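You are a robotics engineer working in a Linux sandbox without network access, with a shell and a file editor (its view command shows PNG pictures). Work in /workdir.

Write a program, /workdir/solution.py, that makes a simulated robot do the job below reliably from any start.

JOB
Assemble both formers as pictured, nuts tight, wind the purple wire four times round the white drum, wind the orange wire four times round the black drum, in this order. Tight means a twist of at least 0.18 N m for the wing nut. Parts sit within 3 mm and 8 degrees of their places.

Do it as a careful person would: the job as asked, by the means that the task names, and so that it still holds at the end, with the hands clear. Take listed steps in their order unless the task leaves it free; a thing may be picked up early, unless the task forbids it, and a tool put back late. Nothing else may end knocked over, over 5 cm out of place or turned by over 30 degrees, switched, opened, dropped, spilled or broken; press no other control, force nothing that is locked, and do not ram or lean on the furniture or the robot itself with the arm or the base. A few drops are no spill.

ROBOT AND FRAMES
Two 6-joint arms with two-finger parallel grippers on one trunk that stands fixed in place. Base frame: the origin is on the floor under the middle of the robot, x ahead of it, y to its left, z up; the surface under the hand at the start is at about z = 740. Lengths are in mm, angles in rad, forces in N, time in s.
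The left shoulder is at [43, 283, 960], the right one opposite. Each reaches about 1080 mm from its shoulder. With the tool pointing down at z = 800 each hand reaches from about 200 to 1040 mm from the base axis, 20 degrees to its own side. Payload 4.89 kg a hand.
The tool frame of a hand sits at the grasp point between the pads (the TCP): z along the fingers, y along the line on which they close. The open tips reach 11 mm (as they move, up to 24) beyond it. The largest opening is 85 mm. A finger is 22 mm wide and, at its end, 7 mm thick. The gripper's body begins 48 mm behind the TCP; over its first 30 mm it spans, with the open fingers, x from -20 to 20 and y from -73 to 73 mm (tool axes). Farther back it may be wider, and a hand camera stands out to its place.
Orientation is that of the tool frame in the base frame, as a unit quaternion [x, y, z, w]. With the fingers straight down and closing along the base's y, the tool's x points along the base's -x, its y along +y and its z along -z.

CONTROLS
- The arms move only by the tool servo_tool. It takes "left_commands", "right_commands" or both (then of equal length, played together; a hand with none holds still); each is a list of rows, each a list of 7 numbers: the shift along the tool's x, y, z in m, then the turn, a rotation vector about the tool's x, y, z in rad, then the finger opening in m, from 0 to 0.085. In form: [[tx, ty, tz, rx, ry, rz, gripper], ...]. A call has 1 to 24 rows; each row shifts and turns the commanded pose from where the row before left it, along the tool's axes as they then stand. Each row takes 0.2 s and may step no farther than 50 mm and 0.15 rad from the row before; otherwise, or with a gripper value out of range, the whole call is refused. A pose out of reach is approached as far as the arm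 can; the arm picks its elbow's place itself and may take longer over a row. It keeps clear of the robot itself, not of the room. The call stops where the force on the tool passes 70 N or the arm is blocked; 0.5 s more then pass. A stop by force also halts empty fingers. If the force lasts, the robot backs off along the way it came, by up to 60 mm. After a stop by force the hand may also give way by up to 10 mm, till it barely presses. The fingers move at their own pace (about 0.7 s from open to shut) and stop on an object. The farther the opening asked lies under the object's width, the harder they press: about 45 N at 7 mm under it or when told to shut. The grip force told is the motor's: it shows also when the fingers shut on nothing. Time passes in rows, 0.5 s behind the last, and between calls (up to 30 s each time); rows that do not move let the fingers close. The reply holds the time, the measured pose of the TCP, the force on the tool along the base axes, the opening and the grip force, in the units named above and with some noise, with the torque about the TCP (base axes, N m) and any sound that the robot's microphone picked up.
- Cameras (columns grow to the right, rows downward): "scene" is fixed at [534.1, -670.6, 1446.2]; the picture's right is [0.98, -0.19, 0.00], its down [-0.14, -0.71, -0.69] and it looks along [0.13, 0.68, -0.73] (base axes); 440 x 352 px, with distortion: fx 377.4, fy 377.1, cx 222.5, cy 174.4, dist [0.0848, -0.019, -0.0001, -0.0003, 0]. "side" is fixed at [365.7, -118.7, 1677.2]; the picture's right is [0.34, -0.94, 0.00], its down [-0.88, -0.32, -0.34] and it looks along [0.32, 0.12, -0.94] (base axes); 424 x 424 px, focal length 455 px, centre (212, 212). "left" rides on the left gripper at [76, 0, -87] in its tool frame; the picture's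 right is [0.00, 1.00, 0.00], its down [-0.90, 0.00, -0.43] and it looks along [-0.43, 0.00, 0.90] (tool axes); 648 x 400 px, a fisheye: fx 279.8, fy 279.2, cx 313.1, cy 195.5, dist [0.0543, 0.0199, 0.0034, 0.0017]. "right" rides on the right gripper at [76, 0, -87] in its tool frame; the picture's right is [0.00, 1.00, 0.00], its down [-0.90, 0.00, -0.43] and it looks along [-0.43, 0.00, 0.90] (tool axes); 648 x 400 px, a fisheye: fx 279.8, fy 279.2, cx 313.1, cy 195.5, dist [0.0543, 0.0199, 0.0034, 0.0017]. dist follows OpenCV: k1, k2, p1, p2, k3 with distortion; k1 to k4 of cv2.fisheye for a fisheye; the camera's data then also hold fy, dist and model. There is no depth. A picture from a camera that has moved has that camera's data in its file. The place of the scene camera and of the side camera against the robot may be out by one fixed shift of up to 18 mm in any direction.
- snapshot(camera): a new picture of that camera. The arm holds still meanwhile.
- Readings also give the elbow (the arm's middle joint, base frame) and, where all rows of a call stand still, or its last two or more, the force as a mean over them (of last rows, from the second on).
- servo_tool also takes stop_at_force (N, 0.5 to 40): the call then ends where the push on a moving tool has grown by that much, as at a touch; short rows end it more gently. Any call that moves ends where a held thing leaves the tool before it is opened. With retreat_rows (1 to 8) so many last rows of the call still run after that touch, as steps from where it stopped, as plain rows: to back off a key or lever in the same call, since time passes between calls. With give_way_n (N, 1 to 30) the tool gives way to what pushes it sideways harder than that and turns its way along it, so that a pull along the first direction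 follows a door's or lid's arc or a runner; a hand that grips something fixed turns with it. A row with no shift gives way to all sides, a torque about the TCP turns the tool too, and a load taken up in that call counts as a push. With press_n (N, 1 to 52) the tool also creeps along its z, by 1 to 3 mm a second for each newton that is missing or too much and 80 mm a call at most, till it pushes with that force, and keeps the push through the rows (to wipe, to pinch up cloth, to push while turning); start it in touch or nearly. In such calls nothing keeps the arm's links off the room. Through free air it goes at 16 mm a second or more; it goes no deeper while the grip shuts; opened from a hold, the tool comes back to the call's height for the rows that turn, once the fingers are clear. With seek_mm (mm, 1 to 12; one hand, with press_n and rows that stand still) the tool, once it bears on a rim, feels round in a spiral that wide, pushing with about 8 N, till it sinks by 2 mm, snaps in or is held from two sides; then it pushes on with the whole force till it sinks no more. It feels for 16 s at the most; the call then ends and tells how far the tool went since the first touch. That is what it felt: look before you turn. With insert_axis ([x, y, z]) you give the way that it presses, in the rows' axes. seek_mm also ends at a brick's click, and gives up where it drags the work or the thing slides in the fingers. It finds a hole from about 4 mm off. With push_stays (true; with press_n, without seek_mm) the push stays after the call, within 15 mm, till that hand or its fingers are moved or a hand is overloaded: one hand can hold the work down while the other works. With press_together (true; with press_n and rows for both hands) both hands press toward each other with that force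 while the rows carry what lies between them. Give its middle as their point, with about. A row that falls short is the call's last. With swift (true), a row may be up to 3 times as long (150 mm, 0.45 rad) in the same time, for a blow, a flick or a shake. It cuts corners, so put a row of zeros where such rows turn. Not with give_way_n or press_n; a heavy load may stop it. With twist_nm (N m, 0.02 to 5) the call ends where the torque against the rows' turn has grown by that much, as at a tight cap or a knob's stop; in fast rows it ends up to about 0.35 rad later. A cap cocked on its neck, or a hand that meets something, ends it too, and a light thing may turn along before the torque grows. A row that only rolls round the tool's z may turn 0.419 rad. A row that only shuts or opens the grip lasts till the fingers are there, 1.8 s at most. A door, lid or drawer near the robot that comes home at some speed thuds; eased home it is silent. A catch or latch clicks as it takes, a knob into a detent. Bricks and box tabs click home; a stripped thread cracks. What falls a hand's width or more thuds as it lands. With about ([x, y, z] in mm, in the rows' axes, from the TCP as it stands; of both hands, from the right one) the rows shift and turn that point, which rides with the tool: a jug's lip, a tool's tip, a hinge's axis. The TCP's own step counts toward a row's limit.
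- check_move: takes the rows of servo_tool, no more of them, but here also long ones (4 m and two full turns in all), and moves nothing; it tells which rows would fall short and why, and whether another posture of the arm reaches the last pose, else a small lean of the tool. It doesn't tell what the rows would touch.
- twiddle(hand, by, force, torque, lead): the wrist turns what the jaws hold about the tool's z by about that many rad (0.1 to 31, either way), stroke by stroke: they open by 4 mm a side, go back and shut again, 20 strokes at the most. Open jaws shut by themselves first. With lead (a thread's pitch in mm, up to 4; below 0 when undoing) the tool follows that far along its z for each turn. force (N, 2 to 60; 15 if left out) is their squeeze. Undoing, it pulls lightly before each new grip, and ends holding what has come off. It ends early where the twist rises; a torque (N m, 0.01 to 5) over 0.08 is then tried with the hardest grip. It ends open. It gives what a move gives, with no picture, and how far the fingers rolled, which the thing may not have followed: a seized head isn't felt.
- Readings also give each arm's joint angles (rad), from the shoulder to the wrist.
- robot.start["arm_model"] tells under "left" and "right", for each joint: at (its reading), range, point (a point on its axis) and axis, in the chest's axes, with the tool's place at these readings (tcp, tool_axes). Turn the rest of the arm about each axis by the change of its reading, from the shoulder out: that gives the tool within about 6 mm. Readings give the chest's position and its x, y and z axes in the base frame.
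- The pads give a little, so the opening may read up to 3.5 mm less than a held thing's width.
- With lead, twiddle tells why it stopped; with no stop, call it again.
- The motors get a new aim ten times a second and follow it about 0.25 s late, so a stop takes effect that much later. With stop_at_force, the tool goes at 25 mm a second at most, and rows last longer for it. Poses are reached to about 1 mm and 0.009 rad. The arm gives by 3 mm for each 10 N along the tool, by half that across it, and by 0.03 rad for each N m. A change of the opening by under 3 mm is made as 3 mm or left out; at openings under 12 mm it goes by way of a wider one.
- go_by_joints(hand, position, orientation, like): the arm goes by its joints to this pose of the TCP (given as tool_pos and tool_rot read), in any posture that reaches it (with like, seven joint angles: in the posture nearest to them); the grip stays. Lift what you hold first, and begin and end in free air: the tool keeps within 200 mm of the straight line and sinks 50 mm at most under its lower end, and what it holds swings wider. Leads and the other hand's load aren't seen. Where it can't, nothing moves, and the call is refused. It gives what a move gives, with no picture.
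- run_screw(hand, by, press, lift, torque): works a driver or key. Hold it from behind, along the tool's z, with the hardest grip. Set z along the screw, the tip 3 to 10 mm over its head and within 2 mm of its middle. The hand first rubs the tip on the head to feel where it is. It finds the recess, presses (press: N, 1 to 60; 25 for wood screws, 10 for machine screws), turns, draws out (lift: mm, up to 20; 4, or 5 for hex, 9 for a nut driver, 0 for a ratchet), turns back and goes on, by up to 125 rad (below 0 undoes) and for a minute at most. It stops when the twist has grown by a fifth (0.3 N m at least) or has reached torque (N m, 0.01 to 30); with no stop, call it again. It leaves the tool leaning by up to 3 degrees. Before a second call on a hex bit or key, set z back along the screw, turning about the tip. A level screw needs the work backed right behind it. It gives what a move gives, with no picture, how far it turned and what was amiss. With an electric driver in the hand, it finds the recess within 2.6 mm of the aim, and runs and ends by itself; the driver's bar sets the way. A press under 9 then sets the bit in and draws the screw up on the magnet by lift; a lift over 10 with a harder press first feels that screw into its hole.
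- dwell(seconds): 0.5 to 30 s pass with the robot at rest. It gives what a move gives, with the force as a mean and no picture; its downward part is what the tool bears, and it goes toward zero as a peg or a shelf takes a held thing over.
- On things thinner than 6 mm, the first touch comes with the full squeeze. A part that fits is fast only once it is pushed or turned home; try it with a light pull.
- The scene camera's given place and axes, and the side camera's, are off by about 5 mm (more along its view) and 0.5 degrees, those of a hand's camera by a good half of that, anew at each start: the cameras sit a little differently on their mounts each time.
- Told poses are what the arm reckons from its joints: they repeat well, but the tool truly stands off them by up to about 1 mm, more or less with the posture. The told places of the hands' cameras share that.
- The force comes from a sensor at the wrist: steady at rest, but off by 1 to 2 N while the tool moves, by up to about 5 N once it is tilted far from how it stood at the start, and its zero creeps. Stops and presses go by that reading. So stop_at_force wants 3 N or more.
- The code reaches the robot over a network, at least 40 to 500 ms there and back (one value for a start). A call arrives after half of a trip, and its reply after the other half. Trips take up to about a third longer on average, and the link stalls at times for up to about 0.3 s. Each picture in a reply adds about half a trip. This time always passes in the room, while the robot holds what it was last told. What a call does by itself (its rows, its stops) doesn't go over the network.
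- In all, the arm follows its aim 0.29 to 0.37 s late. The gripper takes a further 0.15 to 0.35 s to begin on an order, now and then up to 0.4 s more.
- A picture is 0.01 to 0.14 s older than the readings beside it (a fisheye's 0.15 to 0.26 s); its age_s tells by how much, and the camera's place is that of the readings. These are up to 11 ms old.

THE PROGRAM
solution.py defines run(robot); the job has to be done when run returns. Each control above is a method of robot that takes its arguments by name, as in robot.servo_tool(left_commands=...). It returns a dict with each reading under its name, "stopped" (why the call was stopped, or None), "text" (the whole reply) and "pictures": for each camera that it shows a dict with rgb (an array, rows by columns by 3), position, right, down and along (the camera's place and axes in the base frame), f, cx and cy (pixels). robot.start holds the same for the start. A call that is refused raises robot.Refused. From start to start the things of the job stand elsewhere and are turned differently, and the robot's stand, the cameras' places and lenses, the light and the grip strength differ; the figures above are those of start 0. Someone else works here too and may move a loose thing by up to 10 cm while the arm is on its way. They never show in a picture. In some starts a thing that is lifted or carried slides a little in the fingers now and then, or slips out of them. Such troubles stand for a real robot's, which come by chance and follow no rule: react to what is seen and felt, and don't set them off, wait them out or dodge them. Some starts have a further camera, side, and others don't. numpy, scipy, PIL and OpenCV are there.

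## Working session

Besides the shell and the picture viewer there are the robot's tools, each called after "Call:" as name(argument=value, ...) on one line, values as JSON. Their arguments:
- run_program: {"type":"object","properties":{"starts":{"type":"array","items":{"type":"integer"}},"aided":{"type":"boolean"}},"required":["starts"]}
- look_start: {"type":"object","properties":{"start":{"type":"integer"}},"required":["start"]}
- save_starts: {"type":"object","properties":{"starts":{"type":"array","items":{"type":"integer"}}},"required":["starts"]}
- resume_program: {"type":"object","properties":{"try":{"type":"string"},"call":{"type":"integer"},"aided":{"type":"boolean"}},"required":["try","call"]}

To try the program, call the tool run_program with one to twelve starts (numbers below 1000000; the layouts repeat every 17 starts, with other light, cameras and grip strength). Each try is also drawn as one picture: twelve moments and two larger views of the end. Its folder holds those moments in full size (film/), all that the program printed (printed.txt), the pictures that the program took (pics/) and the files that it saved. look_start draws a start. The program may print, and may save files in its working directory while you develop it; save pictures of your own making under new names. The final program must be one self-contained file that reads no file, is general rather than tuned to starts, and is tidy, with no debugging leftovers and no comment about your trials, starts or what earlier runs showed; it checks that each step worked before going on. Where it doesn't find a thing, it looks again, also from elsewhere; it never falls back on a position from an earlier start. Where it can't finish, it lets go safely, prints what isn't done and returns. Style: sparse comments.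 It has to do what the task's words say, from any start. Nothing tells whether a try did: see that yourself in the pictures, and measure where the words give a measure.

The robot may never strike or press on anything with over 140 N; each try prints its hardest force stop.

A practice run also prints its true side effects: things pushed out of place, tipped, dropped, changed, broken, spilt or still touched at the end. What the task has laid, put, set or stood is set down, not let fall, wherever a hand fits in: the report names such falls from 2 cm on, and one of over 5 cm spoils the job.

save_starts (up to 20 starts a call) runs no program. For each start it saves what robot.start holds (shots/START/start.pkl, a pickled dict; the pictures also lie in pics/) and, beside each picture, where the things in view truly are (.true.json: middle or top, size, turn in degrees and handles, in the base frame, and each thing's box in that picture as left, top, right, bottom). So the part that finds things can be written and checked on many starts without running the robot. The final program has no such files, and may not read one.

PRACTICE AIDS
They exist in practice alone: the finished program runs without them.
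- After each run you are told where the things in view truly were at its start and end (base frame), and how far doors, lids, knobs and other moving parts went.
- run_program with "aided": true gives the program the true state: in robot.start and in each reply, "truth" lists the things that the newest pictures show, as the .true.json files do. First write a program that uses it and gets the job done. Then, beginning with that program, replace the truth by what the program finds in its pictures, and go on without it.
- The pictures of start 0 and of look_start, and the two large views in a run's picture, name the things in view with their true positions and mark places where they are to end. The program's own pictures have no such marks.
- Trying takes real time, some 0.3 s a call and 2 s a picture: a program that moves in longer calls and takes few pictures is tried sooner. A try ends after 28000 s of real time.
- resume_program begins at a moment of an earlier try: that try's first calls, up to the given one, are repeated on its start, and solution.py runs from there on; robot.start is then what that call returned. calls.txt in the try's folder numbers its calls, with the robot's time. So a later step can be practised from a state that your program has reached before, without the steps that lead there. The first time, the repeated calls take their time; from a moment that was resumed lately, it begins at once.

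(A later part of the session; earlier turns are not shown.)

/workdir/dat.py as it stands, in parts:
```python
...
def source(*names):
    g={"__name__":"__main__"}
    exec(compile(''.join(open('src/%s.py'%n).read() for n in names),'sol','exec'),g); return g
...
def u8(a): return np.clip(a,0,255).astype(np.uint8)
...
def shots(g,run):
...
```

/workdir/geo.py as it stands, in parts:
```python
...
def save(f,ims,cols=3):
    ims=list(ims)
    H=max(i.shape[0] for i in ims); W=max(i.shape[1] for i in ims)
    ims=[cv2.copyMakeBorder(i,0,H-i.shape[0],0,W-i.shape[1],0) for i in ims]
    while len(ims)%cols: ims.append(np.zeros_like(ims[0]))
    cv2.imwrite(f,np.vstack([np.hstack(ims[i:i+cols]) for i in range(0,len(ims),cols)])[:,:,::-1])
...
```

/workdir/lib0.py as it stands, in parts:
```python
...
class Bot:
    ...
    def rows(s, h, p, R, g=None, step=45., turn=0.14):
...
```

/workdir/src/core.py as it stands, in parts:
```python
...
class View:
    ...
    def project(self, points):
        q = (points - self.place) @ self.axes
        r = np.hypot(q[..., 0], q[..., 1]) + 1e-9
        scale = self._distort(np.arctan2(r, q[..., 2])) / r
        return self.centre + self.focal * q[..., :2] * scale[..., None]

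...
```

```bash
cd /workdir && sed -n 470,709p src/job.py; cat src/dev.py; cat lg.sh sh.py z.py zt.py dat.py
```

```text
                pose = np.array([*post + height * UP, yaw, 0, 0])
                if kind is NUT:
                    pose[3] = wing_yaw([view], pose)
                seen, share = refine([view], kind, pose, (2.5, 1.5, 1), (1, 1, 3, 0.1, 0, 0))
                fits.append((share * (np.abs(seen - pose)[:3].max() < 4.5), seen))
            share, seen = max(fits, key=lambda item: item[0])
            if share > 0.42:
                return seen
        return None

    def fetch(self, kind, former):
        """Takes a part in a grasp that serves to mount it, by way of the plate if need be."""
        for _ in range(4):
            if self.take(self.choose(kind, former), former).direct:
                return
            self.set_down(self.bench.hands(former)[0])
        raise Trouble('the %s could not be taken the right way' % kind.name)

    def mount(self, kind, former):
        bench, arm, seen = self.bench, None, None
        for _ in range(8):
            try:
                if seen is None:
                    self.fetch(kind, former)
                    self.put_on(former)
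                else:
                    self.resume_screwing(arm, former, seen)
                finished = True
            except Trouble as trouble:
                print('Trying again:', trouble)
                finished = False
                self.recover(former)
            arm = next((arm for arm in bench.arms if np.linalg.norm((arm.pos - bench.post(former))[:2]) < 30), None)
            seen = arm and self.on_post(arm, kind, former)
            if seen is not None and (kind is not NUT or finished and seen[2] < bench.table + NUT.seat + 4):
                former.mounted.append(kind)
                return
        raise Trouble('the %s could not be put on the %s former' % (kind.name, former.name))

    def recover(self, former):
        """Leaves both hands empty and above the things."""
        for arm in self.bench.arms:
            arm.rest()
            arm.rise(self.bench.floor)
        if self.holding():
            try:
                self.set_down(self.bench.hands(former)[0])
            except Trouble as trouble:
                print('Trying again:', trouble)
        if self.holding():
            self.hold.arm.lower(self.bench.table)
            self.let_go(min(self.hold.arm.gap + 14, 85.0))
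            self.bench.parts.clear()
        if self.hold is not None:
            self.bench.parts.clear()
        self.hold = None

    def holding(self):
        return self.hold is not None and self.hold.arm.gap > self.hold.arm.opening + 2.5


class Winding:
    """Winds one wire. The far hand lifts it by its finger tips and offers the end to the near hand, which carries it round."""

    def __init__(self, bench, former):
        self.bench, self.former = bench, former
        self.winder, self.helper = bench.hands(former)
        self.side = self.winder.side
        self.post = bench.post(former, bench.plates[self.winder])
        self.meeting = self.post + (-153, -60 * self.side, 85)
        self.turn, self.snags, self.bearing = 0.0, 0, None

    def line_near(self, view, centre, half):
        lines = wire_ends(view, self.former.colour, plan(centre, half, 1.0, self.bench.table + 1))
        return min(lines, key=lambda line: np.linalg.norm((line[0] - centre)[:2]), default=None)

    def find_end(self):
        for x, y, distance in ((-60, 80, 380), (-130, 0, 300), (0, 200, 400)):
            for view in self.bench.looks(self.winder, [(self.post[:2] + (x, y * self.side), distance, 0.0)]):
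                line = self.line_near(view, self.post + (-130, 0, 0), (260, 400))
                if line is not None:
                    return line
        raise Trouble('no end of the %s wire was found' % self.former.wire)

    def pinch_pose(self, arm, line):
        way = line[32] - line[20]
        pan = arm.pan(line[26])
        return at(line[26], self.bench.table + 28), pan + wrap(np.arctan2(way[1], way[0]) - pan)

    def pinch(self, arm, line):
        """Takes the wire off the table, 52 mm from its end."""
        bench = self.bench
        for _ in range(3):
            pos, yaw = self.pinch_pose(arm, line)
            bench.bring(arm, at(pos, bench.table + 110), yaw, (0, 0), 85.0)
            before, line = line, self.line_near(arm.look(), line[0], (170, 170))
            if line is None:
                raise Trouble('the end of the %s wire is not where it was' % self.former.wire)
            if np.linalg.norm(line[0] - before[0]) < 10:
                break
        pos, yaw = self.pinch_pose(arm, line)
        arm.move(pos + 14 * UP, yaw, (0, 0), 14.0, within=1.0)
        if not arm.lower(pos[2] + 2) or arm.lower(pos[2] - 9, force=3.0, step=1.0):
            raise Trouble('the table was not felt where the wire lies')
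        arm.follow([(arm.pos - 1.5 * UP, arm.yaw, arm.lean)])
        arm.grip(0.0)

    def draw_closer(self, line):
        """The near hand drags the end to where the far hand reaches it."""
        arm = self.winder
        self.pinch(arm, line)
        shift = -45 * heading(arm.yaw)
        arm.follow([(arm.pos + 3 * UP, arm.yaw, arm.lean), (arm.pos + 3 * UP + shift, arm.yaw, arm.lean)], 10.0)
        arm.grip(20.0)

    def hand_over(self, line):
        bench, winder, helper, side = self.bench, self.winder, self.helper, self.side
        self.pinch(helper, line)
        yaw = -rad(68) * side
        way, lean = heading(yaw), rad(62) * heading(yaw)[:2]
        halfway = self.post + (-135, -5 * side, 50), (2 * helper.yaw + yaw) / 3, (0, 0)
        helper.follow([halfway, (self.meeting + 23 * UP, yaw, (0, 0))], 20.0)
        helper.move(self.meeting + 23 * UP, yaw, (0, 0), within=1.5)
        if not shows_wire(helper.look(), self.former.colour, self.meeting - 16 * way, self.meeting - 38 * way):
            raise Trouble('the end of the %s wire does not stick out of the fingers' % self.former.wire)
        winder.move(self.meeting - 210 * way + 80 * UP, yaw, 0.8 * lean, 30.0, within=10.0)
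        winder.move(self.meeting - 100 * way + 10 * UP, yaw, lean)
        winder.move(self.meeting - 42 * way + 4 * UP, yaw, lean, within=1.5)
        winder.grip(0.0)
        helper.grip(25.0)
        helper.move(helper.pos + 80 * UP)
        bench.park(helper)

    def orbit(self, turn):
        radius = np.interp(turn, [0, 0.3, LAST_TURN - 0.4, LAST_TURN], [104, 92, 92, 76])
        return self.post + radius * heading(PI + 2 * PI * turn * self.side) + 64 * UP

    def advance(self, by, rows):
        """Carries the end on by a part of a turn, or back; False if the wire pulls too hard."""
        arm, turns = self.winder, self.turn + np.linspace(0, by, rows + 1)
        if not arm.play(arm.rows_through([(self.orbit(turn), *self.bearing) for turn in turns], 42.0)):
            raise Trouble('the %s hand was stopped: %s' % (arm.name, arm.stopped))
        self.turn += by
        return np.linalg.norm(arm.force) < 18

    def wind_to(self, goal):
        """The turns on the drum slide as the wire is drawn in. Where they bind, easing off frees them."""
        while self.turn < goal - 1e-6:
            by, rows = (0.5, 16) if self.turn < 1.5 else (1 / 16, 8 if self.snags else 4)
            if not self.advance(min(by, goal - self.turn), rows):
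                self.snags += 1
                if self.snags > 12:
                    raise Trouble('the %s wire does not slide round the drum' % self.former.wire)
                self.advance(-(1 + self.snags % 3) / 16, 6)

    def check_lead(self):
        """Checks that the wire runs straight from the finger tips to the drum."""
        arm, radius = self.winder, self.former.drum.width / 2 + 1
        view = arm.look()
        tips = arm.pos + 27 * arm.rot[:, 2]
        spoke = at(tips - self.post, 0)
        length = np.linalg.norm(spoke)
        way = about_z(-self.side * np.arccos(radius / length)) @ spoke * radius / length - spoke
        if not shows_wire(view, self.former.colour, tips + 0.1 * way, tips + 0.4 * way):
            raise Trouble('the %s wire is not in the fingers' % self.former.wire)

    def carry_round(self):
        arm, yaw = self.winder, -rad(20) * self.side
        outward = arm.outward(self.post)
        leans = [tilt * outward for tilt in np.arange(0, 0.4, 0.04)]
        self.bearing = yaw, next((lean for lean in leans if arm.reaches(self.post + at(96 * outward, 64), yaw, lean)), leans[-1])
        self.turn = 0.06
        arm.follow([(self.post + (-123, -50 * self.side, 110), *self.bearing), (self.orbit(self.turn), *self.bearing)], 30.0)
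        arm.move(self.orbit(self.turn), *self.bearing)
        for goal in np.arange(0.58, LAST_TURN):
            self.wind_to(goal)
            self.check_lead()
        self.wind_to(LAST_TURN)
        arm.move(arm.pos - 12 * UP)

    def let_go(self):
        for arm in self.bench.arms:
            if arm.opening < 20:
                arm.grip(24.0)
            arm.rise(self.bench.floor)

    def check_coil(self):
        """Checks that the wire still lies round the drum with the hand clear."""
        pan, radius = self.winder.pan(self.post), self.former.drum.width / 2 + 2
        for yaw in (pan, pan - 0.9, pan + 0.9):
            for view in self.bench.looks(self.winder, [(self.post[:2], 260, yaw, 0.5 * heading(yaw)[:2])]):
                ends = [self.post + radius * heading(yaw + PI + off) + 28 * UP for off in (-0.7, 0.7)]
                if shows_wire(view, self.former.colour, *ends):
                    return
        raise Trouble('the %s wire is not seen on its drum' % self.former.wire)

    def end_in_reach(self):
        for _ in range(4):
            line = self.find_end()
            pos, yaw = self.pinch_pose(self.helper, line)
            if self.helper.reaches(pos, yaw) and self.helper.reaches(at(pos, self.bench.table + 110), yaw):
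                return line
            self.draw_closer(line)
        raise Trouble('the end of the %s wire is out of reach' % self.former.wire)

    def run(self):
        for _ in range(5):
            try:
                self.hand_over(self.end_in_reach())
                self.carry_round()
                break
            except Trouble as trouble:
                if self.turn > 0.6:
                    raise
                print('Trying again:', trouble)
            finally:
                self.let_go()
        else:
            raise Trouble('the %s wire could not be taken up' % self.former.wire)
        self.check_coil()
        self.bench.looks(self.winder, [(self.post[:2], 260, self.winder.pan(self.post), (0, 0))])  # DEV


def run(robot):
    bench = Bench(robot)
    assembly = Assembly(bench)
    steps = [('finding the parts', bench.survey)]
    for kinds in ((WHITE, BLACK), (STAR, STAR), (NUT, NUT)):
        steps += [('the %s of the %s former' % (kind.name, former.name), partial(assembly.mount, kind, former))
                  for kind, former in zip(kinds, bench.formers)]
    steps += [('winding the %s wire' % former.wire, lambda former=former: Winding(bench, former).run()) for former in bench.formers]
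    for index, (name, step) in enumerate(steps):
        try:
            step()
        except (Trouble, robot.Refused) as trouble:
            print('Stopped:', trouble)
            print('Not done:', '; '.join(name for name, _ in steps[index:]))
            break
    for arm in bench.arms:
        bench.park(arm)


# ---- development only ----
import pickle, time, traceback
_run, _shots, _now = run, [], [0.0]
_log = open('log.txt', 'w')
np.set_printoptions(precision=2, suppress=True, linewidth=200)


def _short(v):
    if isinstance(v, (Kind, Former, Arm)):
        return v.name
    if isinstance(v, Part):
        return '%s%s' % (v.kind.name, v.pose[:4])
    if isinstance(v, Grasp):
        return 'G(%s %s yaw %.2f lean %s open %.0f direct %s)' % (v.arm.name, v.pos, v.yaw, v.lean, v.opening, v.direct)
    if isinstance(v, np.ndarray):
        return str(v) if v.size < 8 else 'arr%s%s' % (v.shape, v[0])
    if isinstance(v, (list, tuple)):
        return '[' + ', '.join(_short(x) for x in v[:8]) + ']'
    if isinstance(v, float):
        return '%.2f' % v
    if isinstance(v, View):
        return 'view'
    return str(v)[:60]


_stack = []


def _trace(owner, *names):
    for name in names:
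        f = owner[name] if isinstance(owner, dict) else getattr(owner, name, None)
        if f is None:
            continue

        def g(*a, _f=f, _n=name, **k):
            pad = '  ' * len(_stack)
            print('%6.1f %s> %s(%s)' % (_now[0], pad, _n, ', '.join(_short(x) for x in a[0 if isinstance(owner, dict) else 1:])), file=_log, flush=True)
            _stack.append(_n)
            try:
                r = _f(*a, **k)
            except Exception as e:
                print('%6.1f %s! %s: %r' % (_now[0], pad, _n, e), file=_log, flush=True)
                raise
            finally:
                _stack.pop()
            if r is not None:
                print('%6.1f %s< %s = %s' % (_now[0], pad, _n, _short(r)), file=_log, flush=True)
            return r
        if isinstance(owner, dict):
            owner[name] = g
        else:
            setattr(owner, name, g)


for _c in (Bench, Assembly, Winding):
    _trace(_c, *[n for n, f in vars(_c).items() if callable(f) and not n.startswith('__')
                 and n not in ('post', 'hands', 'ground', 'clearance', 'room', 'park', 'bring', 'grasps', 'wide_aims', 'orbit', 'turn', 'pinch_pose', 'looks', 'advance', 'holding', 'reachable')])
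_look, _refine = Arm.look, refine


def _looked(arm):
    view = _look(arm)
    view.tag, view.arm, view.time, view.truth = '/'.join(_stack), arm.name, _now[0], _truth[0]
    d = {k: v for k, v in vars(view).items() if k not in ('tone', 'clear')}
    d.update(rgb=view.rgb.astype(np.uint8), table_colour=arm.table_colour, error=arm.camera_error, post=[b.post(f, b.plates[arm]) for b in _benches if arm in b.plates for f in b.formers])
    _shots.append(d)
    print('%6.1f        picture %d' % (_now[0], len(_shots) - 1), file=_log, flush=True)
    return view


def refine(views, kind, pose, *a, **k):
    r = _refine(views, kind, pose, *a, **k)
    if _stack and _stack[-1] in ('look_in_hand', 'on_post'):
        print('              fit', kind.name, 'from', pose, 'by', r[0] - pose, 'share %.2f' % r[1], file=_log, flush=True)
    return r


Arm.look = _looked
_truth, _benches, _init = [None], [], Bench.__init__


def _made(self, robot):
    _benches.append(self)
    _init(self, robot)


Bench.__init__ = _made


class _Spy:
    def __init__(self, robot):
        self._r, self.start, self.Refused, self._n = robot, robot.start, robot.Refused, 0

    def __getattr__(self, name):
        def call(**k):
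            r = getattr(self._r, name)(**k)
            self._n += 1
            _truth[0] = r.get('truth', _truth[0])
            if 'time_s' in r and name != 'snapshot':
                _now[0] = r['time_s']
                hands = [h for h in ('left', 'right') if h + '_commands' in k or k.get('hand') == h] or [_last[0]]
                _last[0] = hands[0]
                for h in hands:
                    opts = {a: b for a, b in k.items() if not a.endswith('commands') and a not in ('insert_axis', 'seconds')}
                    print('%6.1f          #%d %s %s%s %s -> %s gap %.1f F %s tz %.2f %s %s' % (
                        _now[0], self._n, h[0], name[:5], len(k.get(h + '_commands', ())) or '', opts or '', np.array(r[h + '_tool_pos']), r[h + '_finger_gap'],
                        np.array(r[h + '_force']), r[h + '_ft_torque'][2], (r.get('stopped') or '')[:70], ' '.join(l for l in r['text'].split('\n') if 'reach' in l or 'heard' in l or 'sound' in l)[:260]), file=_log, flush=True)
            return r
        return call


_last = ['left']


def _resume(known, done):
    def survey(self):
        for arm in self.arms:
            self.plates[arm], arm.camera_error, arm.table_colour = map(np.array, known[arm.name])
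            arm.opening = arm.gap if arm.gap > 1 else 0.0
        self.table = np.mean([plate[2] for plate in self.plates.values()])
        self.leaflet = self.plate[0] + 225
    mount, count, wind = Assembly.mount, [0], Winding.run

    def skip(self, kind, former):
        count[0] += 1
        if count[0] > done:
            return mount(self, kind, former)
        former.mounted.append(kind)

    def skip_wind(self):
        count[0] += 1
        if count[0] > done:
            wind(self)
    Bench.survey, Assembly.mount, Winding.run = survey, skip, skip_wind


def run(robot):
    try:
        _run(_Spy(robot))
    except Exception:
        traceback.print_exc()
    print('ended at %.0f s' % _now[0])
    pickle.dump(_shots, open('shots.pkl', 'wb'))
    _log.close()
#!/bin/sh
# compact log: steps, troubles, stops
grep -E '> (mount|set_down|put_on|search|recover|run|pinch|hand_over|carry_round|draw_closer)|< (take|scan|choose)|!|left the tool|passed its' runs/$1/log.txt | cut -c1-${2:-170}
import sys,pickle,numpy as np,cv2
from PIL import Image
def load(run): return pickle.load(open('runs/%s/shots.pkl'%run,'rb'))
if __name__=='__main__':
    run,cols,scale=sys.argv[1],int(sys.argv[2]),float(sys.argv[3]); S=load(run); ims=[]
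    for i in map(int,sys.argv[4:]):
        im=cv2.resize(S[i]['rgb'],None,fx=scale,fy=scale,interpolation=cv2.INTER_CUBIC)
        cv2.putText(im,'%d %s %s'%(i,S[i]['arm'][0],S[i]['tag'].split('/')[-1]),(4,18),0,0.6,(255,255,0),1); ims.append(im)
    while len(ims)%cols: ims.append(0*ims[0])
    Image.fromarray(np.vstack([np.hstack(ims[i:i+cols]) for i in range(0,len(ims),cols)])).save('v/a.png')
"""z.py RUN idx...: zoom on the nearest post"""
import sys
from dat import *
from PIL import Image
g=source('core','vision','job'); V=shots(g,sys.argv[1]); ims=[]
for i in map(int,sys.argv[2:]):
    v=V[i]; P=[v.project(np.array(p)+[0,0,35]) for p in v.post]
    c=min(P,key=lambda p:np.linalg.norm(p-v.centre+[0,60]))
    M=np.array([[1/3,0,c[0]-85],[0,1/3,c[1]-85]])
    im=cv2.warpAffine(u8(v.rgb*1.2),M,(510,510),flags=cv2.INTER_CUBIC|cv2.WARP_INVERSE_MAP)
    cv2.putText(im,str(i),(4,18),0,0.6,(255,255,0),1); ims.append(im)
while len(ims)%3: ims.append(0*ims[0])
Image.fromarray(np.vstack([np.hstack(ims[i:i+3]) for i in range(0,len(ims),3)])).save('v/b.png')
"""zt.py RUN idx...: zoom on the tips"""
import sys
from dat import *
from PIL import Image
import sh
S=sh.load(sys.argv[1]); ims=[]
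for i in map(int,sys.argv[2:]):
    M=np.array([[1/3.5,0,313-55],[0,1/3.5,230-55]])
    im=cv2.warpAffine(u8(255*(S[i]['rgb']/255.)**0.6),M,(385,385),flags=cv2.INTER_CUBIC|cv2.WARP_INVERSE_MAP)
    cv2.putText(im,str(i),(4,18),0,0.6,(255,255,0),1); ims.append(im)
while len(ims)%4: ims.append(0*ims[0])
Image.fromarray(np.vstack([np.hstack(ims[i:i+4]) for i in range(0,len(ims),4)])).save('v/b.png')
import pickle, glob, types, numpy as np, cv2
from geo import save
def source(*names):
    g={"__name__":"__main__"}
    exec(compile(''.join(open('src/%s.py'%n).read() for n in names),'sol','exec'),g); return g
def views(g,f):
    out=[]
    for d in pickle.load(open(f,'rb')):
        arm=types.SimpleNamespace(pos=d['pos'],rot=d['rot'],gap=d['gap'],camera_error=np.zeros(6),table_colour=np.full(3,125.))
        v=g['View'](d['pic'],arm); v.tag=d['tag']; v.arm=d['arm']; v.truth=d.get('truth'); out.append(v)
    return out
def show(v,mask=True):
    im=v.rgb.astype(np.uint8).copy()
    if mask: cv2.drawContours(im,cv2.findContours(v.clear,cv2.RETR_LIST,cv2.CHAIN_APPROX_SIMPLE)[0],-1,(255,0,0),1)
    cv2.putText(im,v.arm[0]+' '+v.tag,(4,16),0,0.6,(255,255,0),1); return im
FS=sorted(glob.glob('runs/02[23]_start*/data.pkl'),key=lambda f:int(f.split('start')[1].split('/')[0]))
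def num(f): return int(f.split('start')[1].split('/')[0])
def grid(c,hx,hy,res,z):
    x=np.arange(-hx,hx,res); y=np.arange(-hy,hy,res)
    P=np.zeros((len(x),len(y),3)); P[...,0]=c[0]-x[:,None]; P[...,1]=c[1]-y[None]; P[...,2]=z; return P
def u8(a): return np.clip(a,0,255).astype(np.uint8)
def target(v):
    name=v.tag[6:]; d=np.array([0,np.sin(0.0),0])
    c=[t for t in v.truth if t['name']==name]
    want=v.centre+[0,-70]
    return min(c,key=lambda t:np.linalg.norm(v.project(np.array(t['centre'],float))-want)) if c else None

def ready(g,f):
    cal=pickle.load(open('cal.pkl','rb')); V=views(g,f)
    for arm in ('left','right'):
        W=[v for v in V if v.arm==arm]; pose,err=cal[num(f),arm]
        c,ok=W[0].sample(g['plan'](pose,(150,330),5,740)); col=np.median(c[ok],0)
        for v in W: v.correct(err); v.balance(col); v.plate=pose
    return V

def shots(g,run):
    out=[]
    for d in pickle.load(open('runs/%s/shots.pkl'%run,'rb')):
        v=g['View'].__new__(g['View']); v.__dict__.update(d); v.rgb=v.rgb.astype(np.float32)
        v.clear=v._clear_of_hand(); v.balance(d['table_colour']); out.append(v)
    for v in out:
        last=[w for w in out if w.arm==v.arm][-1]
        v.correct(last.error); v.balance(last.table_colour); v.post=last.post
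    return out
```

Call:
run_program(starts=[18,20,24,27], aided=true)

```text
start 18: the program ran to its end; ended at 484 s after 293 calls; force stops 0; side effects: none; picture: runs/035_start18/film.png
truly, at the start (base frame, mm): white drum middle [789.0, -123.0, 762.0], turned 102.0 degrees; keeper star middle [803.0, 98.0, 744.0], turned -85.0 degrees; black drum middle [621.0, -19.0, 762.0], turned 11.0 degrees; keeper star middle [860.0, -348.0, 744.0], turned 39.0 degrees; wing nut middle [779.0, 10.0, 750.0], turned 140.0 degrees; wing nut middle [584.0, -129.0, 750.0], turned -90.0 degrees; purple wire middle [659.0, 235.0, 741.0]; orange wire middle [662.0, -383.0, 741.0]
truly, at the end (base frame, mm): white drum middle [843.0, -114.0, 767.0], turned 89.0 degrees; keeper star middle [803.0, 98.0, 744.0], turned -85.0 degrees; black drum middle [621.0, -19.0, 762.0], turned 11.0 degrees; keeper star middle [860.0, -348.0, 744.0], turned 39.0 degrees; wing nut middle [779.0, 10.0, 750.0], turned 140.0 degrees; wing nut middle [584.0, -129.0, 750.0], turned -90.0 degrees; purple wire middle [659.0, 235.0, 741.0]; orange wire middle [662.0, -383.0, 741.0]
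Trying again: what the left hand held slipped out
Trying again: no white drum was found
Trying again: no white drum was found
Trying again: no white drum was found
Trying again: no white drum was found
Trying again: no white drum was found
Trying again: no white drum was found
Trying again: no white drum was found
Stopped: the white drum could not be put on the large former
Not done: the white drum of the large former; the black drum of the small former; the star of the large former; the star of the small former; the nut of the large former; the nut of the small former; winding the purple wire; winding the orange wire
ended at 484 s

start 20: the program ran to its end; ended at 472 s after 313 calls; force stops 0; side effects: none; picture: runs/035_start20/film.png
truly, at the start (base frame, mm): white drum middle [857.0, -82.0, 762.0], turned 81.0 degrees; keeper star middle [844.0, 180.0, 744.0], turned 87.0 degrees; black drum middle [871.0, 81.0, 762.0], turned 52.0 degrees; keeper star middle [832.0, -202.0, 744.0], turned 89.0 degrees; wing nut middle [594.0, -23.0, 750.0], turned 60.0 degrees; wing nut middle [791.0, -53.0, 750.0], turned 90.0 degrees; purple wire middle [659.0, 285.0, 741.0]; orange wire middle [662.0, -333.0, 741.0]
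truly, at the end (base frame, mm): white drum middle [703.0, 85.0, 777.0], turned 90.0 degrees; keeper star middle [844.0, 180.0, 744.0], turned 87.0 degrees; black drum middle [852.0, 56.0, 761.0], turned -37.0 degrees; keeper star middle [832.0, -202.0, 744.0], turned 89.0 degrees; wing nut middle [594.0, -23.0, 750.0], turned 60.0 degrees; wing nut middle [791.0, -53.0, 750.0], turned 90.0 degrees; purple wire middle [659.0, 285.0, 741.0]; orange wire middle [662.0, -333.0, 741.0]
DROP black drum [871.8, 81.9, 929.3] mount/fetch/take
Trying again: what the left hand held slipped out
Trying again: no black drum was found
Trying again: no black drum was found
Trying again: no black drum was found
Trying again: no black drum was found
Trying again: no black drum was found
Trying again: no black drum was found
Trying again: no black drum was found
Stopped: the black drum could not be put on the small former
Not done: the black drum of the small former; the star of the large former; the star of the small former; the nut of the large former; the nut of the small former; winding the purple wire; winding the orange wire
ended at 472 s

start 24: the program ran to its end; ended at 530 s after 296 calls; force stops 0; side effects: none; picture: runs/035_start24/film.png
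truly, at the start (base frame, mm): white drum middle [920.0, -221.0, 762.0], turned 105.0 degrees; keeper star middle [870.0, -6.0, 744.0], turned -49.0 degrees; black drum middle [839.0, -133.0, 762.0], turned -152.0 degrees; keeper star middle [891.0, -334.0, 744.0], turned 172.0 degrees; wing nut middle [677.0, -211.0, 750.0], turned -27.0 degrees; wing nut middle [644.0, -153.0, 750.0], turned 150.0 degrees; purple wire middle [709.0, 185.0, 741.0]; orange wire middle [712.0, -433.0, 741.0]
truly, at the end (base frame, mm): white drum middle [947.0, 36.0, 767.0], turned 27.0 degrees; keeper star middle [868.0, -7.0, 744.0], turned -50.0 degrees; black drum middle [839.0, -133.0, 762.0], turned -152.0 degrees; keeper star middle [891.0, -334.0, 744.0], turned 172.0 degrees; wing nut middle [677.0, -211.0, 750.0], turned -27.0 degrees; wing nut middle [644.0, -153.0, 750.0], turned 150.0 degrees; purple wire middle [709.0, 185.0, 741.0]; orange wire middle [712.0, -433.0, 741.0]
DROP white drum [824.6, -102.9, 930.4] mount/put_on/over_post
Trying again: what the right hand held slipped out
Trying again: no white drum was found
Trying again: no white drum was found
Trying again: no white drum was found
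Trying again: no white drum was found
Trying again: no white drum was found
Trying again: no white drum was found
Trying again: no white drum was found
Stopped: the white drum could not be put on the large former
Not done: the white drum of the large former; the black drum of the small former; the star of the large former; the star of the small former; the nut of the large former; the nut of the small former; winding the purple wire; winding the orange wire
ended at 530 s

start 27: the program ran to its end; ended at 591 s after 358 calls; force stops 0; side effects: none; picture: runs/035_start27/film.png
truly, at the start (base frame, mm): white drum middle [877.0, -371.0, 762.0], turned 25.0 degrees; keeper star middle [832.0, -123.0, 744.0], turned 108.0 degrees; black drum middle [911.0, 175.0, 762.0], turned 10.0 degrees; keeper star middle [804.0, -235.0, 744.0], turned -46.0 degrees; wing nut middle [566.0, -31.0, 750.0], turned 85.0 degrees; wing nut middle [619.0, -52.0, 750.0], turned -113.0 degrees; purple wire middle [659.0, 235.0, 741.0]; orange wire middle [662.0, -383.0, 741.0]
truly, at the end (base frame, mm): white drum middle [703.0, 35.0, 777.0], turned 1.0 degrees; keeper star middle [836.0, -120.0, 744.0], turned 114.0 degrees; black drum middle [781.0, -159.0, 761.0], turned -6.0 degrees; keeper star middle [804.0, -235.0, 744.0], turned -46.0 degrees; wing nut middle [566.0, -31.0, 750.0], turned 85.0 degrees; wing nut middle [619.0, -52.0, 750.0], turned -113.0 degrees; purple wire middle [659.0, 235.0, 741.0]; orange wire middle [662.0, -383.0, 741.0]
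DROP white drum [877.3, -370.9, 846.5] mount/fetch/take
Trying again: what the right hand held slipped out
DROP black drum [747.2, -113.2, 929.1] mount/put_on/over_post
Trying again: what the left hand held slipped out
Trying again: no black drum was found
Trying again: no black drum was found
Trying again: no black drum was found
Trying again: no black drum was found
Trying again: no black drum was found
Trying again: no black drum was found
Trying again: no black drum was found
Stopped: the black drum could not be put on the small former
Not done: the black drum of the small former; the star of the large former; the star of the small former; the nut of the large former; the nut of the small former; winding the purple wire; winding the orange wire
ended at 591 s
```

```bash
cd /workdir && grep -n -B22 -A6 'left the tool' runs/035_start18/log.txt | cut -c1-220 | head -60; for r in runs/034_start*; do echo $r; grep -B6 'left the tool' $r/log.txt | grep -E '>|left the tool' | cut -c1-170; done
```

```text
56-  77.4   > scan([view, view, view, view, view, view, view, view], [733.41 -76.71], [260, 480], 0.45, [white drum, black drum, star, nut])
57-  77.4   < scan = [white drum[ 789.43 -124.04  740.24    0.21], black drum[621.22 -20.78 740.24   0.19], star[803.84  96.73 740.24   0.09], star[ 861.38 -349.31  740.24    0.68], nut[779.33   8.36 740.24   2.45], nut[
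58-  77.4 > mount(white drum, large)
59-  77.4   > fetch(white drum, large)
60-  77.4     > choose(white drum, large)
61-  77.4     < choose = white drum[ 789.43 -124.04  740.24    0.21]
62-  77.4     > take(white drum[ 789.43 -124.04  740.24    0.21], large)
63-  77.4       > best_grasp(white drum[ 789.43 -124.04  740.24    0.21], large, [left, right])
64-  77.4       < best_grasp = G(left [ 789.43 -124.04  783.24] yaw 0.21 lean [0. 0.] open 72 direct True)
65-  95.6          #51 r servo20  -> [ 430.6 -430.6 1021.3] gap 85.1 F [-0.3  0.1  0.1] tz -0.01  
66-  99.7          #52 l servo16  -> [ 773.  -112.3  889.1] gap 85.1 F [ 0.2 -0.5 -0.7] tz 0.01  
67-  99.7       > look_closely(left, white drum[ 789.43 -124.04  740.24    0.21])
68- 100.9          #53 l dwell  -> [ 773.2 -112.2  889.4] gap 85.1 F [-0.2 -0.2 -0.2] tz 0.01  
69- 100.9        picture 16
70- 100.9         > scan([view], [ 789.43 -124.04  740.24    0.21    0.      0.  ], [135, 135], 0.62, [white drum, black drum, star, nut])
71- 100.9         < scan = [white drum[ 789.02 -124.16  740.24    0.21], nut[778.99   8.92 740.24   2.47]]
72- 100.9       < look_closely = True
73- 100.9       > best_grasp(white drum[ 789.02 -124.16  740.24    0.21], large, [left])
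74- 100.9       < best_grasp = G(left [ 789.02 -124.16  783.24] yaw 0.21 lean [0. 0.] open 72 direct True)
75- 104.6          #55 l servo1  -> [ 773.4 -112.3  890.2] gap 72.4 F [-0.3 -0.4  0.3] tz 0.01  
76- 109.9          #56 l servo20 {'stop_at_force': 5} -> [ 789.2 -123.8  782.3] gap 72.4 F [-0.5 -0.4  0.7] tz 0.01  
77- 112.1          #57 l servo1  -> [ 789.3 -123.8  782.5] gap 53.6 F [-0.4 -0.4  0.5] tz 0.02  
78: 114.2          #58 l servo5  -> [ 781.1 -118.1  891. ] gap 45.2 F [ 0.2 -0.2  0.1] tz 0.00 stopped in row 5 (left hand): the held thing left the tool; the comman heard: thud
79- 114.2     ! take: Trouble('what the left hand held slipped out')
80- 114.2   ! fetch: Trouble('what the left hand held slipped out')
81- 114.2   > recover(large)
82- 115.4          #59 l dwell  -> [ 781.2 -117.9  890.8] gap 47.7 F [-0.1 -0.1 -0.2] tz -0.01  
83- 116.5          #60 l dwell  -> [ 781.2 -117.9  890.8] gap 47.7 F [-0.1 -0.2  0. ] tz 0.01  
84- 116.5   > fetch(white drum, large)
runs/034_start18
runs/034_start20
runs/034_start22
runs/034_start24
  99.1       > best_grasp(white drum[ 919.62 -220.59  740.2     0.26], large, [right])
 102.7          #55 r servo1  -> [ 919.5 -220.7  890.2] gap 72.3 F [-0.6  0.2 -0.5] tz -0.02  
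 108.0          #56 r servo19 {'stop_at_force': 5} -> [ 919.6 -220.7  782.6] gap 71.9 F [-0.3  0.3  0. ] tz 0.00  
 109.8          #57 r servo1  -> [ 919.7 -220.7  783. ] gap 53.5 F [-0.2  0.4 -0.2] tz 0.00  
 111.4          #58 r servo5  -> [ 919.7 -220.8  875.7] gap 47.5 F [ 0.1 -0.4  0.3] tz -0.02 stopped in row 5 (right hand): the held thing left the tool; the comma 
 569.0       > best_grasp(nut[ 676.77 -211.18  740.2     2.67], small, [left])
 571.8          #265 l servo1  -> [ 667.8 -206.6  890.3] gap 32.3 F [2.3 2.3 1.5] tz -0.18  
 577.6          #266 l servo22 {'stop_at_force': 5} -> [ 667.9 -206.8  767.3] gap 32.3 F [2.3 1.7 1.3] tz -0.16  
 579.3          #267 l servo1  -> [ 667.9 -206.8  767.3] gap 18.2 F [2.4 1.6 1.2] tz -0.16  
 581.0          #268 l servo5  -> [ 668.  -205.9  878.6] gap 9.9 F [2.3 1.7 1. ] tz -0.15 stopped in row 5 (left hand): the held thing left the tool; the comman 
runs/034_start25
 251.2          #137 r servo5  -> [802.6  25.2 889.1] gap 49.0 F [0.2 0.7 0. ] tz -0.03  
 251.2   > put_on(small)
 251.2     > best_stand([[802.09 -84.26 798.38]], [-0.    1.57  3.14  4.71], 68, 0.00)
 251.2     > over_post(small, 1.57)
 252.6          #138 r servo8  -> [802.8 -19.9 890. ] gap 42.5 F [-0.5  0.2  0.7] tz 0.00 stopped in row 4 (right hand): the held thing left the tool; the comma heard: th
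 523.6          #277 r servo1  -> [942.3 -53.3 767.2] gap 18.0 F [ 1.  -0.3  0.2] tz -0.04  
 525.4          #278 r servo5  -> [942.1 -52.9 888.9] gap 18.0 F [ 0.2 -0.3 -0.5] tz -0.02  
 525.4     > set_down(right)
 525.4       > best_stand([[802.62  24.35 747.6 ], [788.62  16.35 747.6 ], [782.62   8.35 747.6 ], [772.62   8.35 747.6 ], [702.62  24.35 739.6 ], [702.62 -35.65 739.6 ],
 527.1          #279 r servo4  -> [794.4  24.2 891.2] gap 11.2 F [0.7 0.9 0. ] tz -0.07 stopped in row 4 (right hand): the held thing left the tool; the comma heard: thud
runs/034_start26
runs/034_start27
 488.2       > best_grasp(nut[702.82 -74.77 747.83   1.55], small, [right])
 490.9          #233 r servo1  -> [703.  -74.8 889.6] gap 32.1 F [-0.1 -0.9  0.4] tz -0.01  
 496.3          #234 r servo20 {'stop_at_force': 5} -> [703.3 -74.8 775.1] gap 32.1 F [ 0.  -1.1  0.3] tz 0.00  
 498.0          #235 r servo1  -> [703.3 -74.7 775.1] gap 18.1 F [-0.1 -0.9  0.3] tz 0.00  
 499.5          #236 r servo5  -> [703.1 -74.8 879.1] gap 12.5 F [-0.6 -0.9 -0.5] tz 0.00 stopped in row 5 (right hand): the held thing left the tool; the comma 
runs/034_start28
 266.6          #124 r dwell  -> [ 703.7 -135.5  852.5] gap 48.4 F [ 0.8  0.1 -0.1] tz 0.00  
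 269.0          #126 r servo1  -> [ 703.4 -135.4  855.8] gap 42.4 F [ 1.   0.  -0.1] tz 0.00 stopped in row 1 (right hand): the held thing left the tool; the comma 
 494.0          #220 l servo2  -> [703.9 -27.3 890.8] gap 40.0 F [ 0.4  0.  -0.8] tz -0.01  
 496.9          #221 l servo21 {'stop_at_force': 5.0} -> [703.7 -26.8 842.1] gap 34.0 F [ 0.1 -0.2  0. ] tz -0.01 stopped in row 11 (left hand): the held thing left the t
runs/034_start29
 121.5       > best_grasp(white drum[803.04 -76.78 748.2    1.05], large, [left])
 124.8          #71 l servo1  -> [803.2 -77.  889.9] gap 72.4 F [0.1 0.1 0.4] tz 0.01  
 129.4          #72 l servo18 {'stop_at_force': 5} -> [802.8 -76.6 791. ] gap 72.4 F [ 0.  -0.4  0.5] tz 0.02  
 131.4          #73 l servo1  -> [802.9 -76.5 791.2] gap 53.6 F [0.  0.2 0.5] tz 0.04  
 133.2          #74 l servo4  -> [802.6 -75.7 890.3] gap 47.6 F [-0.1  0.   0. ] tz 0.01 stopped in row 4 (left hand): the held thing left the tool; the comman heard: thu
runs/034_start30
runs/034_start31
runs/034_start32
```

View /workdir/runs/035_start18/film.png

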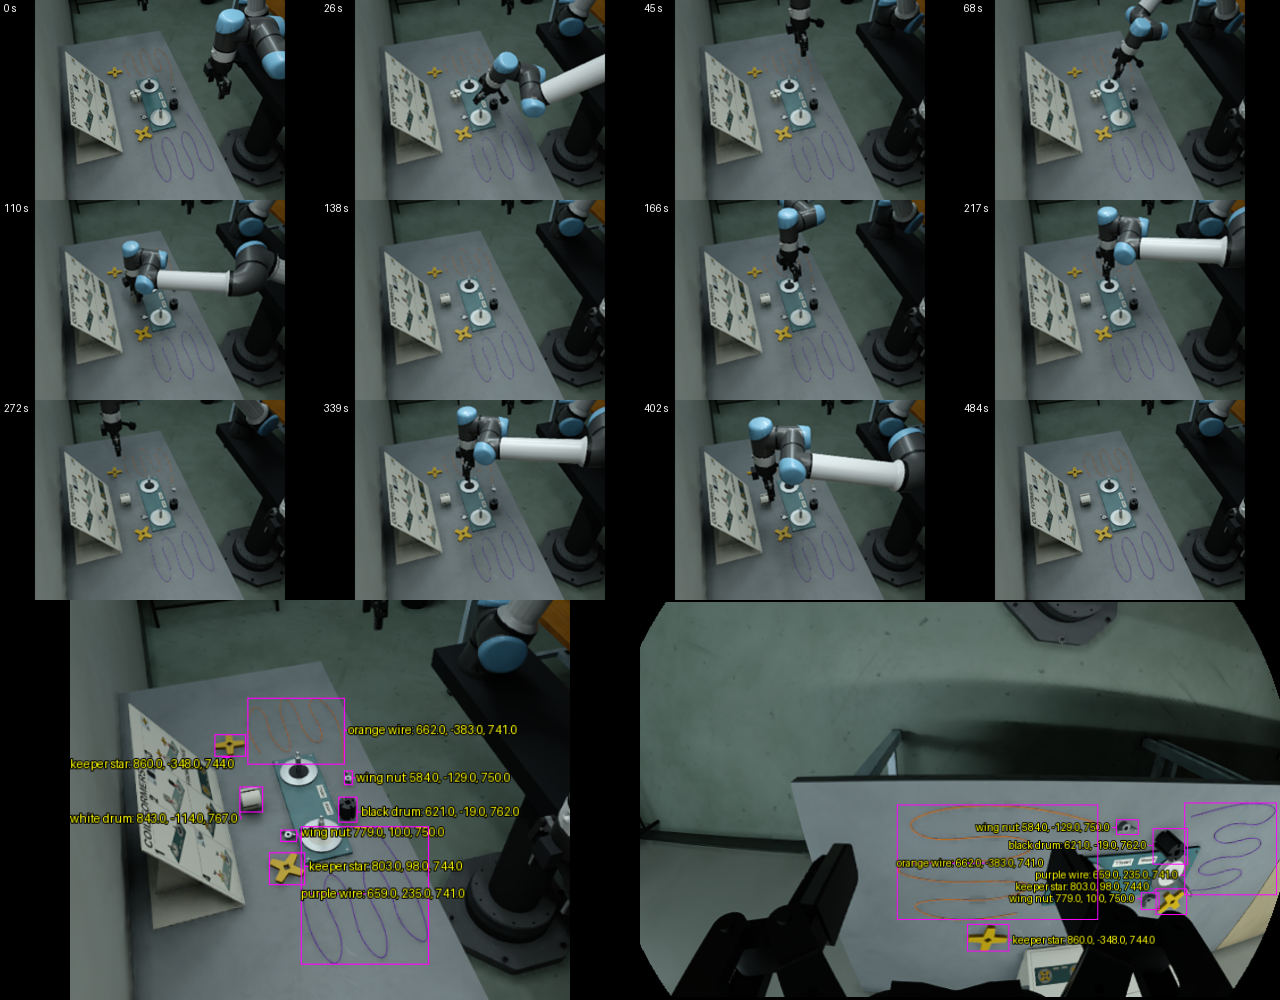

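```bash
cd /workdir && cat > t20.py <<'E'
from dat import *
from PIL import Image
g=source('core','vision','job'); rows=[]
for run,c in (('035_start18',(843,-114,767)),('035_start20',(852,56,761)),('035_start24',(947,36,767)),('035_start27',(781,-159,761))):
    V=shots(g,run); S=[v for v in V if 'search' in v.tag][-10:]; ims=[]
    for v in S:
        p=v.project(np.array(c,float))
        if not(20<p[0]<630 and 20<p[1]<380): continue
        M=np.array([[1/2.2,0,p[0]-45],[0,1/2.2,p[1]-45]])
        ims.append(cv2.warpAffine(u8(v.rgb*1.2),M,(200,200),flags=cv2.INTER_CUBIC|cv2.WARP_INVERSE_MAP))
    ims=(ims+[0*ims[0]]*8)[:8]; rows.append(np.hstack(ims))
    print(run,[t for t in S[-1].truth if 'drum' in t['name']])
Image.fromarray(np.vstack(rows)).save('v/a.png')
E
python t20.py | cut -c1-600
```

```text
035_start18 [{'name': 'white drum', 'centre': [843.0, -114.0, 767.0], 'size': [54.0, 54.0, 45.0], 'yaw': 89.0, 'tilt': 90, 'foot_top_z': [738.0, 796.0]}, {'name': 'black drum', 'centre': [621.0, -19.0, 762.0], 'size': [42.0, 42.0, 45.0], 'yaw': 11.0, 'tilt': 0, 'foot_top_z': [740.0, 785.0]}]
035_start20 [{'name': 'white drum', 'centre': [703.0, 85.0, 777.0], 'size': [54.0, 54.0, 45.0], 'yaw': 90.0, 'tilt': 0, 'foot_top_z': [754.0, 799.0]}, {'name': 'black drum', 'centre': [852.0, 56.0, 761.0], 'size': [42.0, 42.0, 45.0], 'yaw': -37.0, 'tilt': 90, 'foot_top_z': [740.0, 782.0]}]
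035_start24 [{'name': 'white drum', 'centre': [947.0, 36.0, 767.0], 'size': [54.0, 54.0, 45.0], 'yaw': 27.0, 'tilt': 90, 'foot_top_z': [730.0, 803.0]}, {'name': 'black drum', 'centre': [839.0, -133.0, 762.0], 'size': [42.0, 42.0, 45.0], 'yaw': -152.0, 'tilt': 0, 'foot_top_z': [740.0, 785.0]}]
035_start27 [{'name': 'white drum', 'centre': [703.0, 35.0, 777.0], 'size': [54.0, 54.0, 45.0], 'yaw': 1.0, 'tilt': 0, 'foot_top_z': [754.0, 799.0]}, {'name': 'black drum', 'centre': [781.0, -159.0, 761.0], 'size': [42.0, 42.0, 45.0], 'yaw': -6.0, 'tilt': 90, 'foot_top_z': [732.0, 790.0]}]
```

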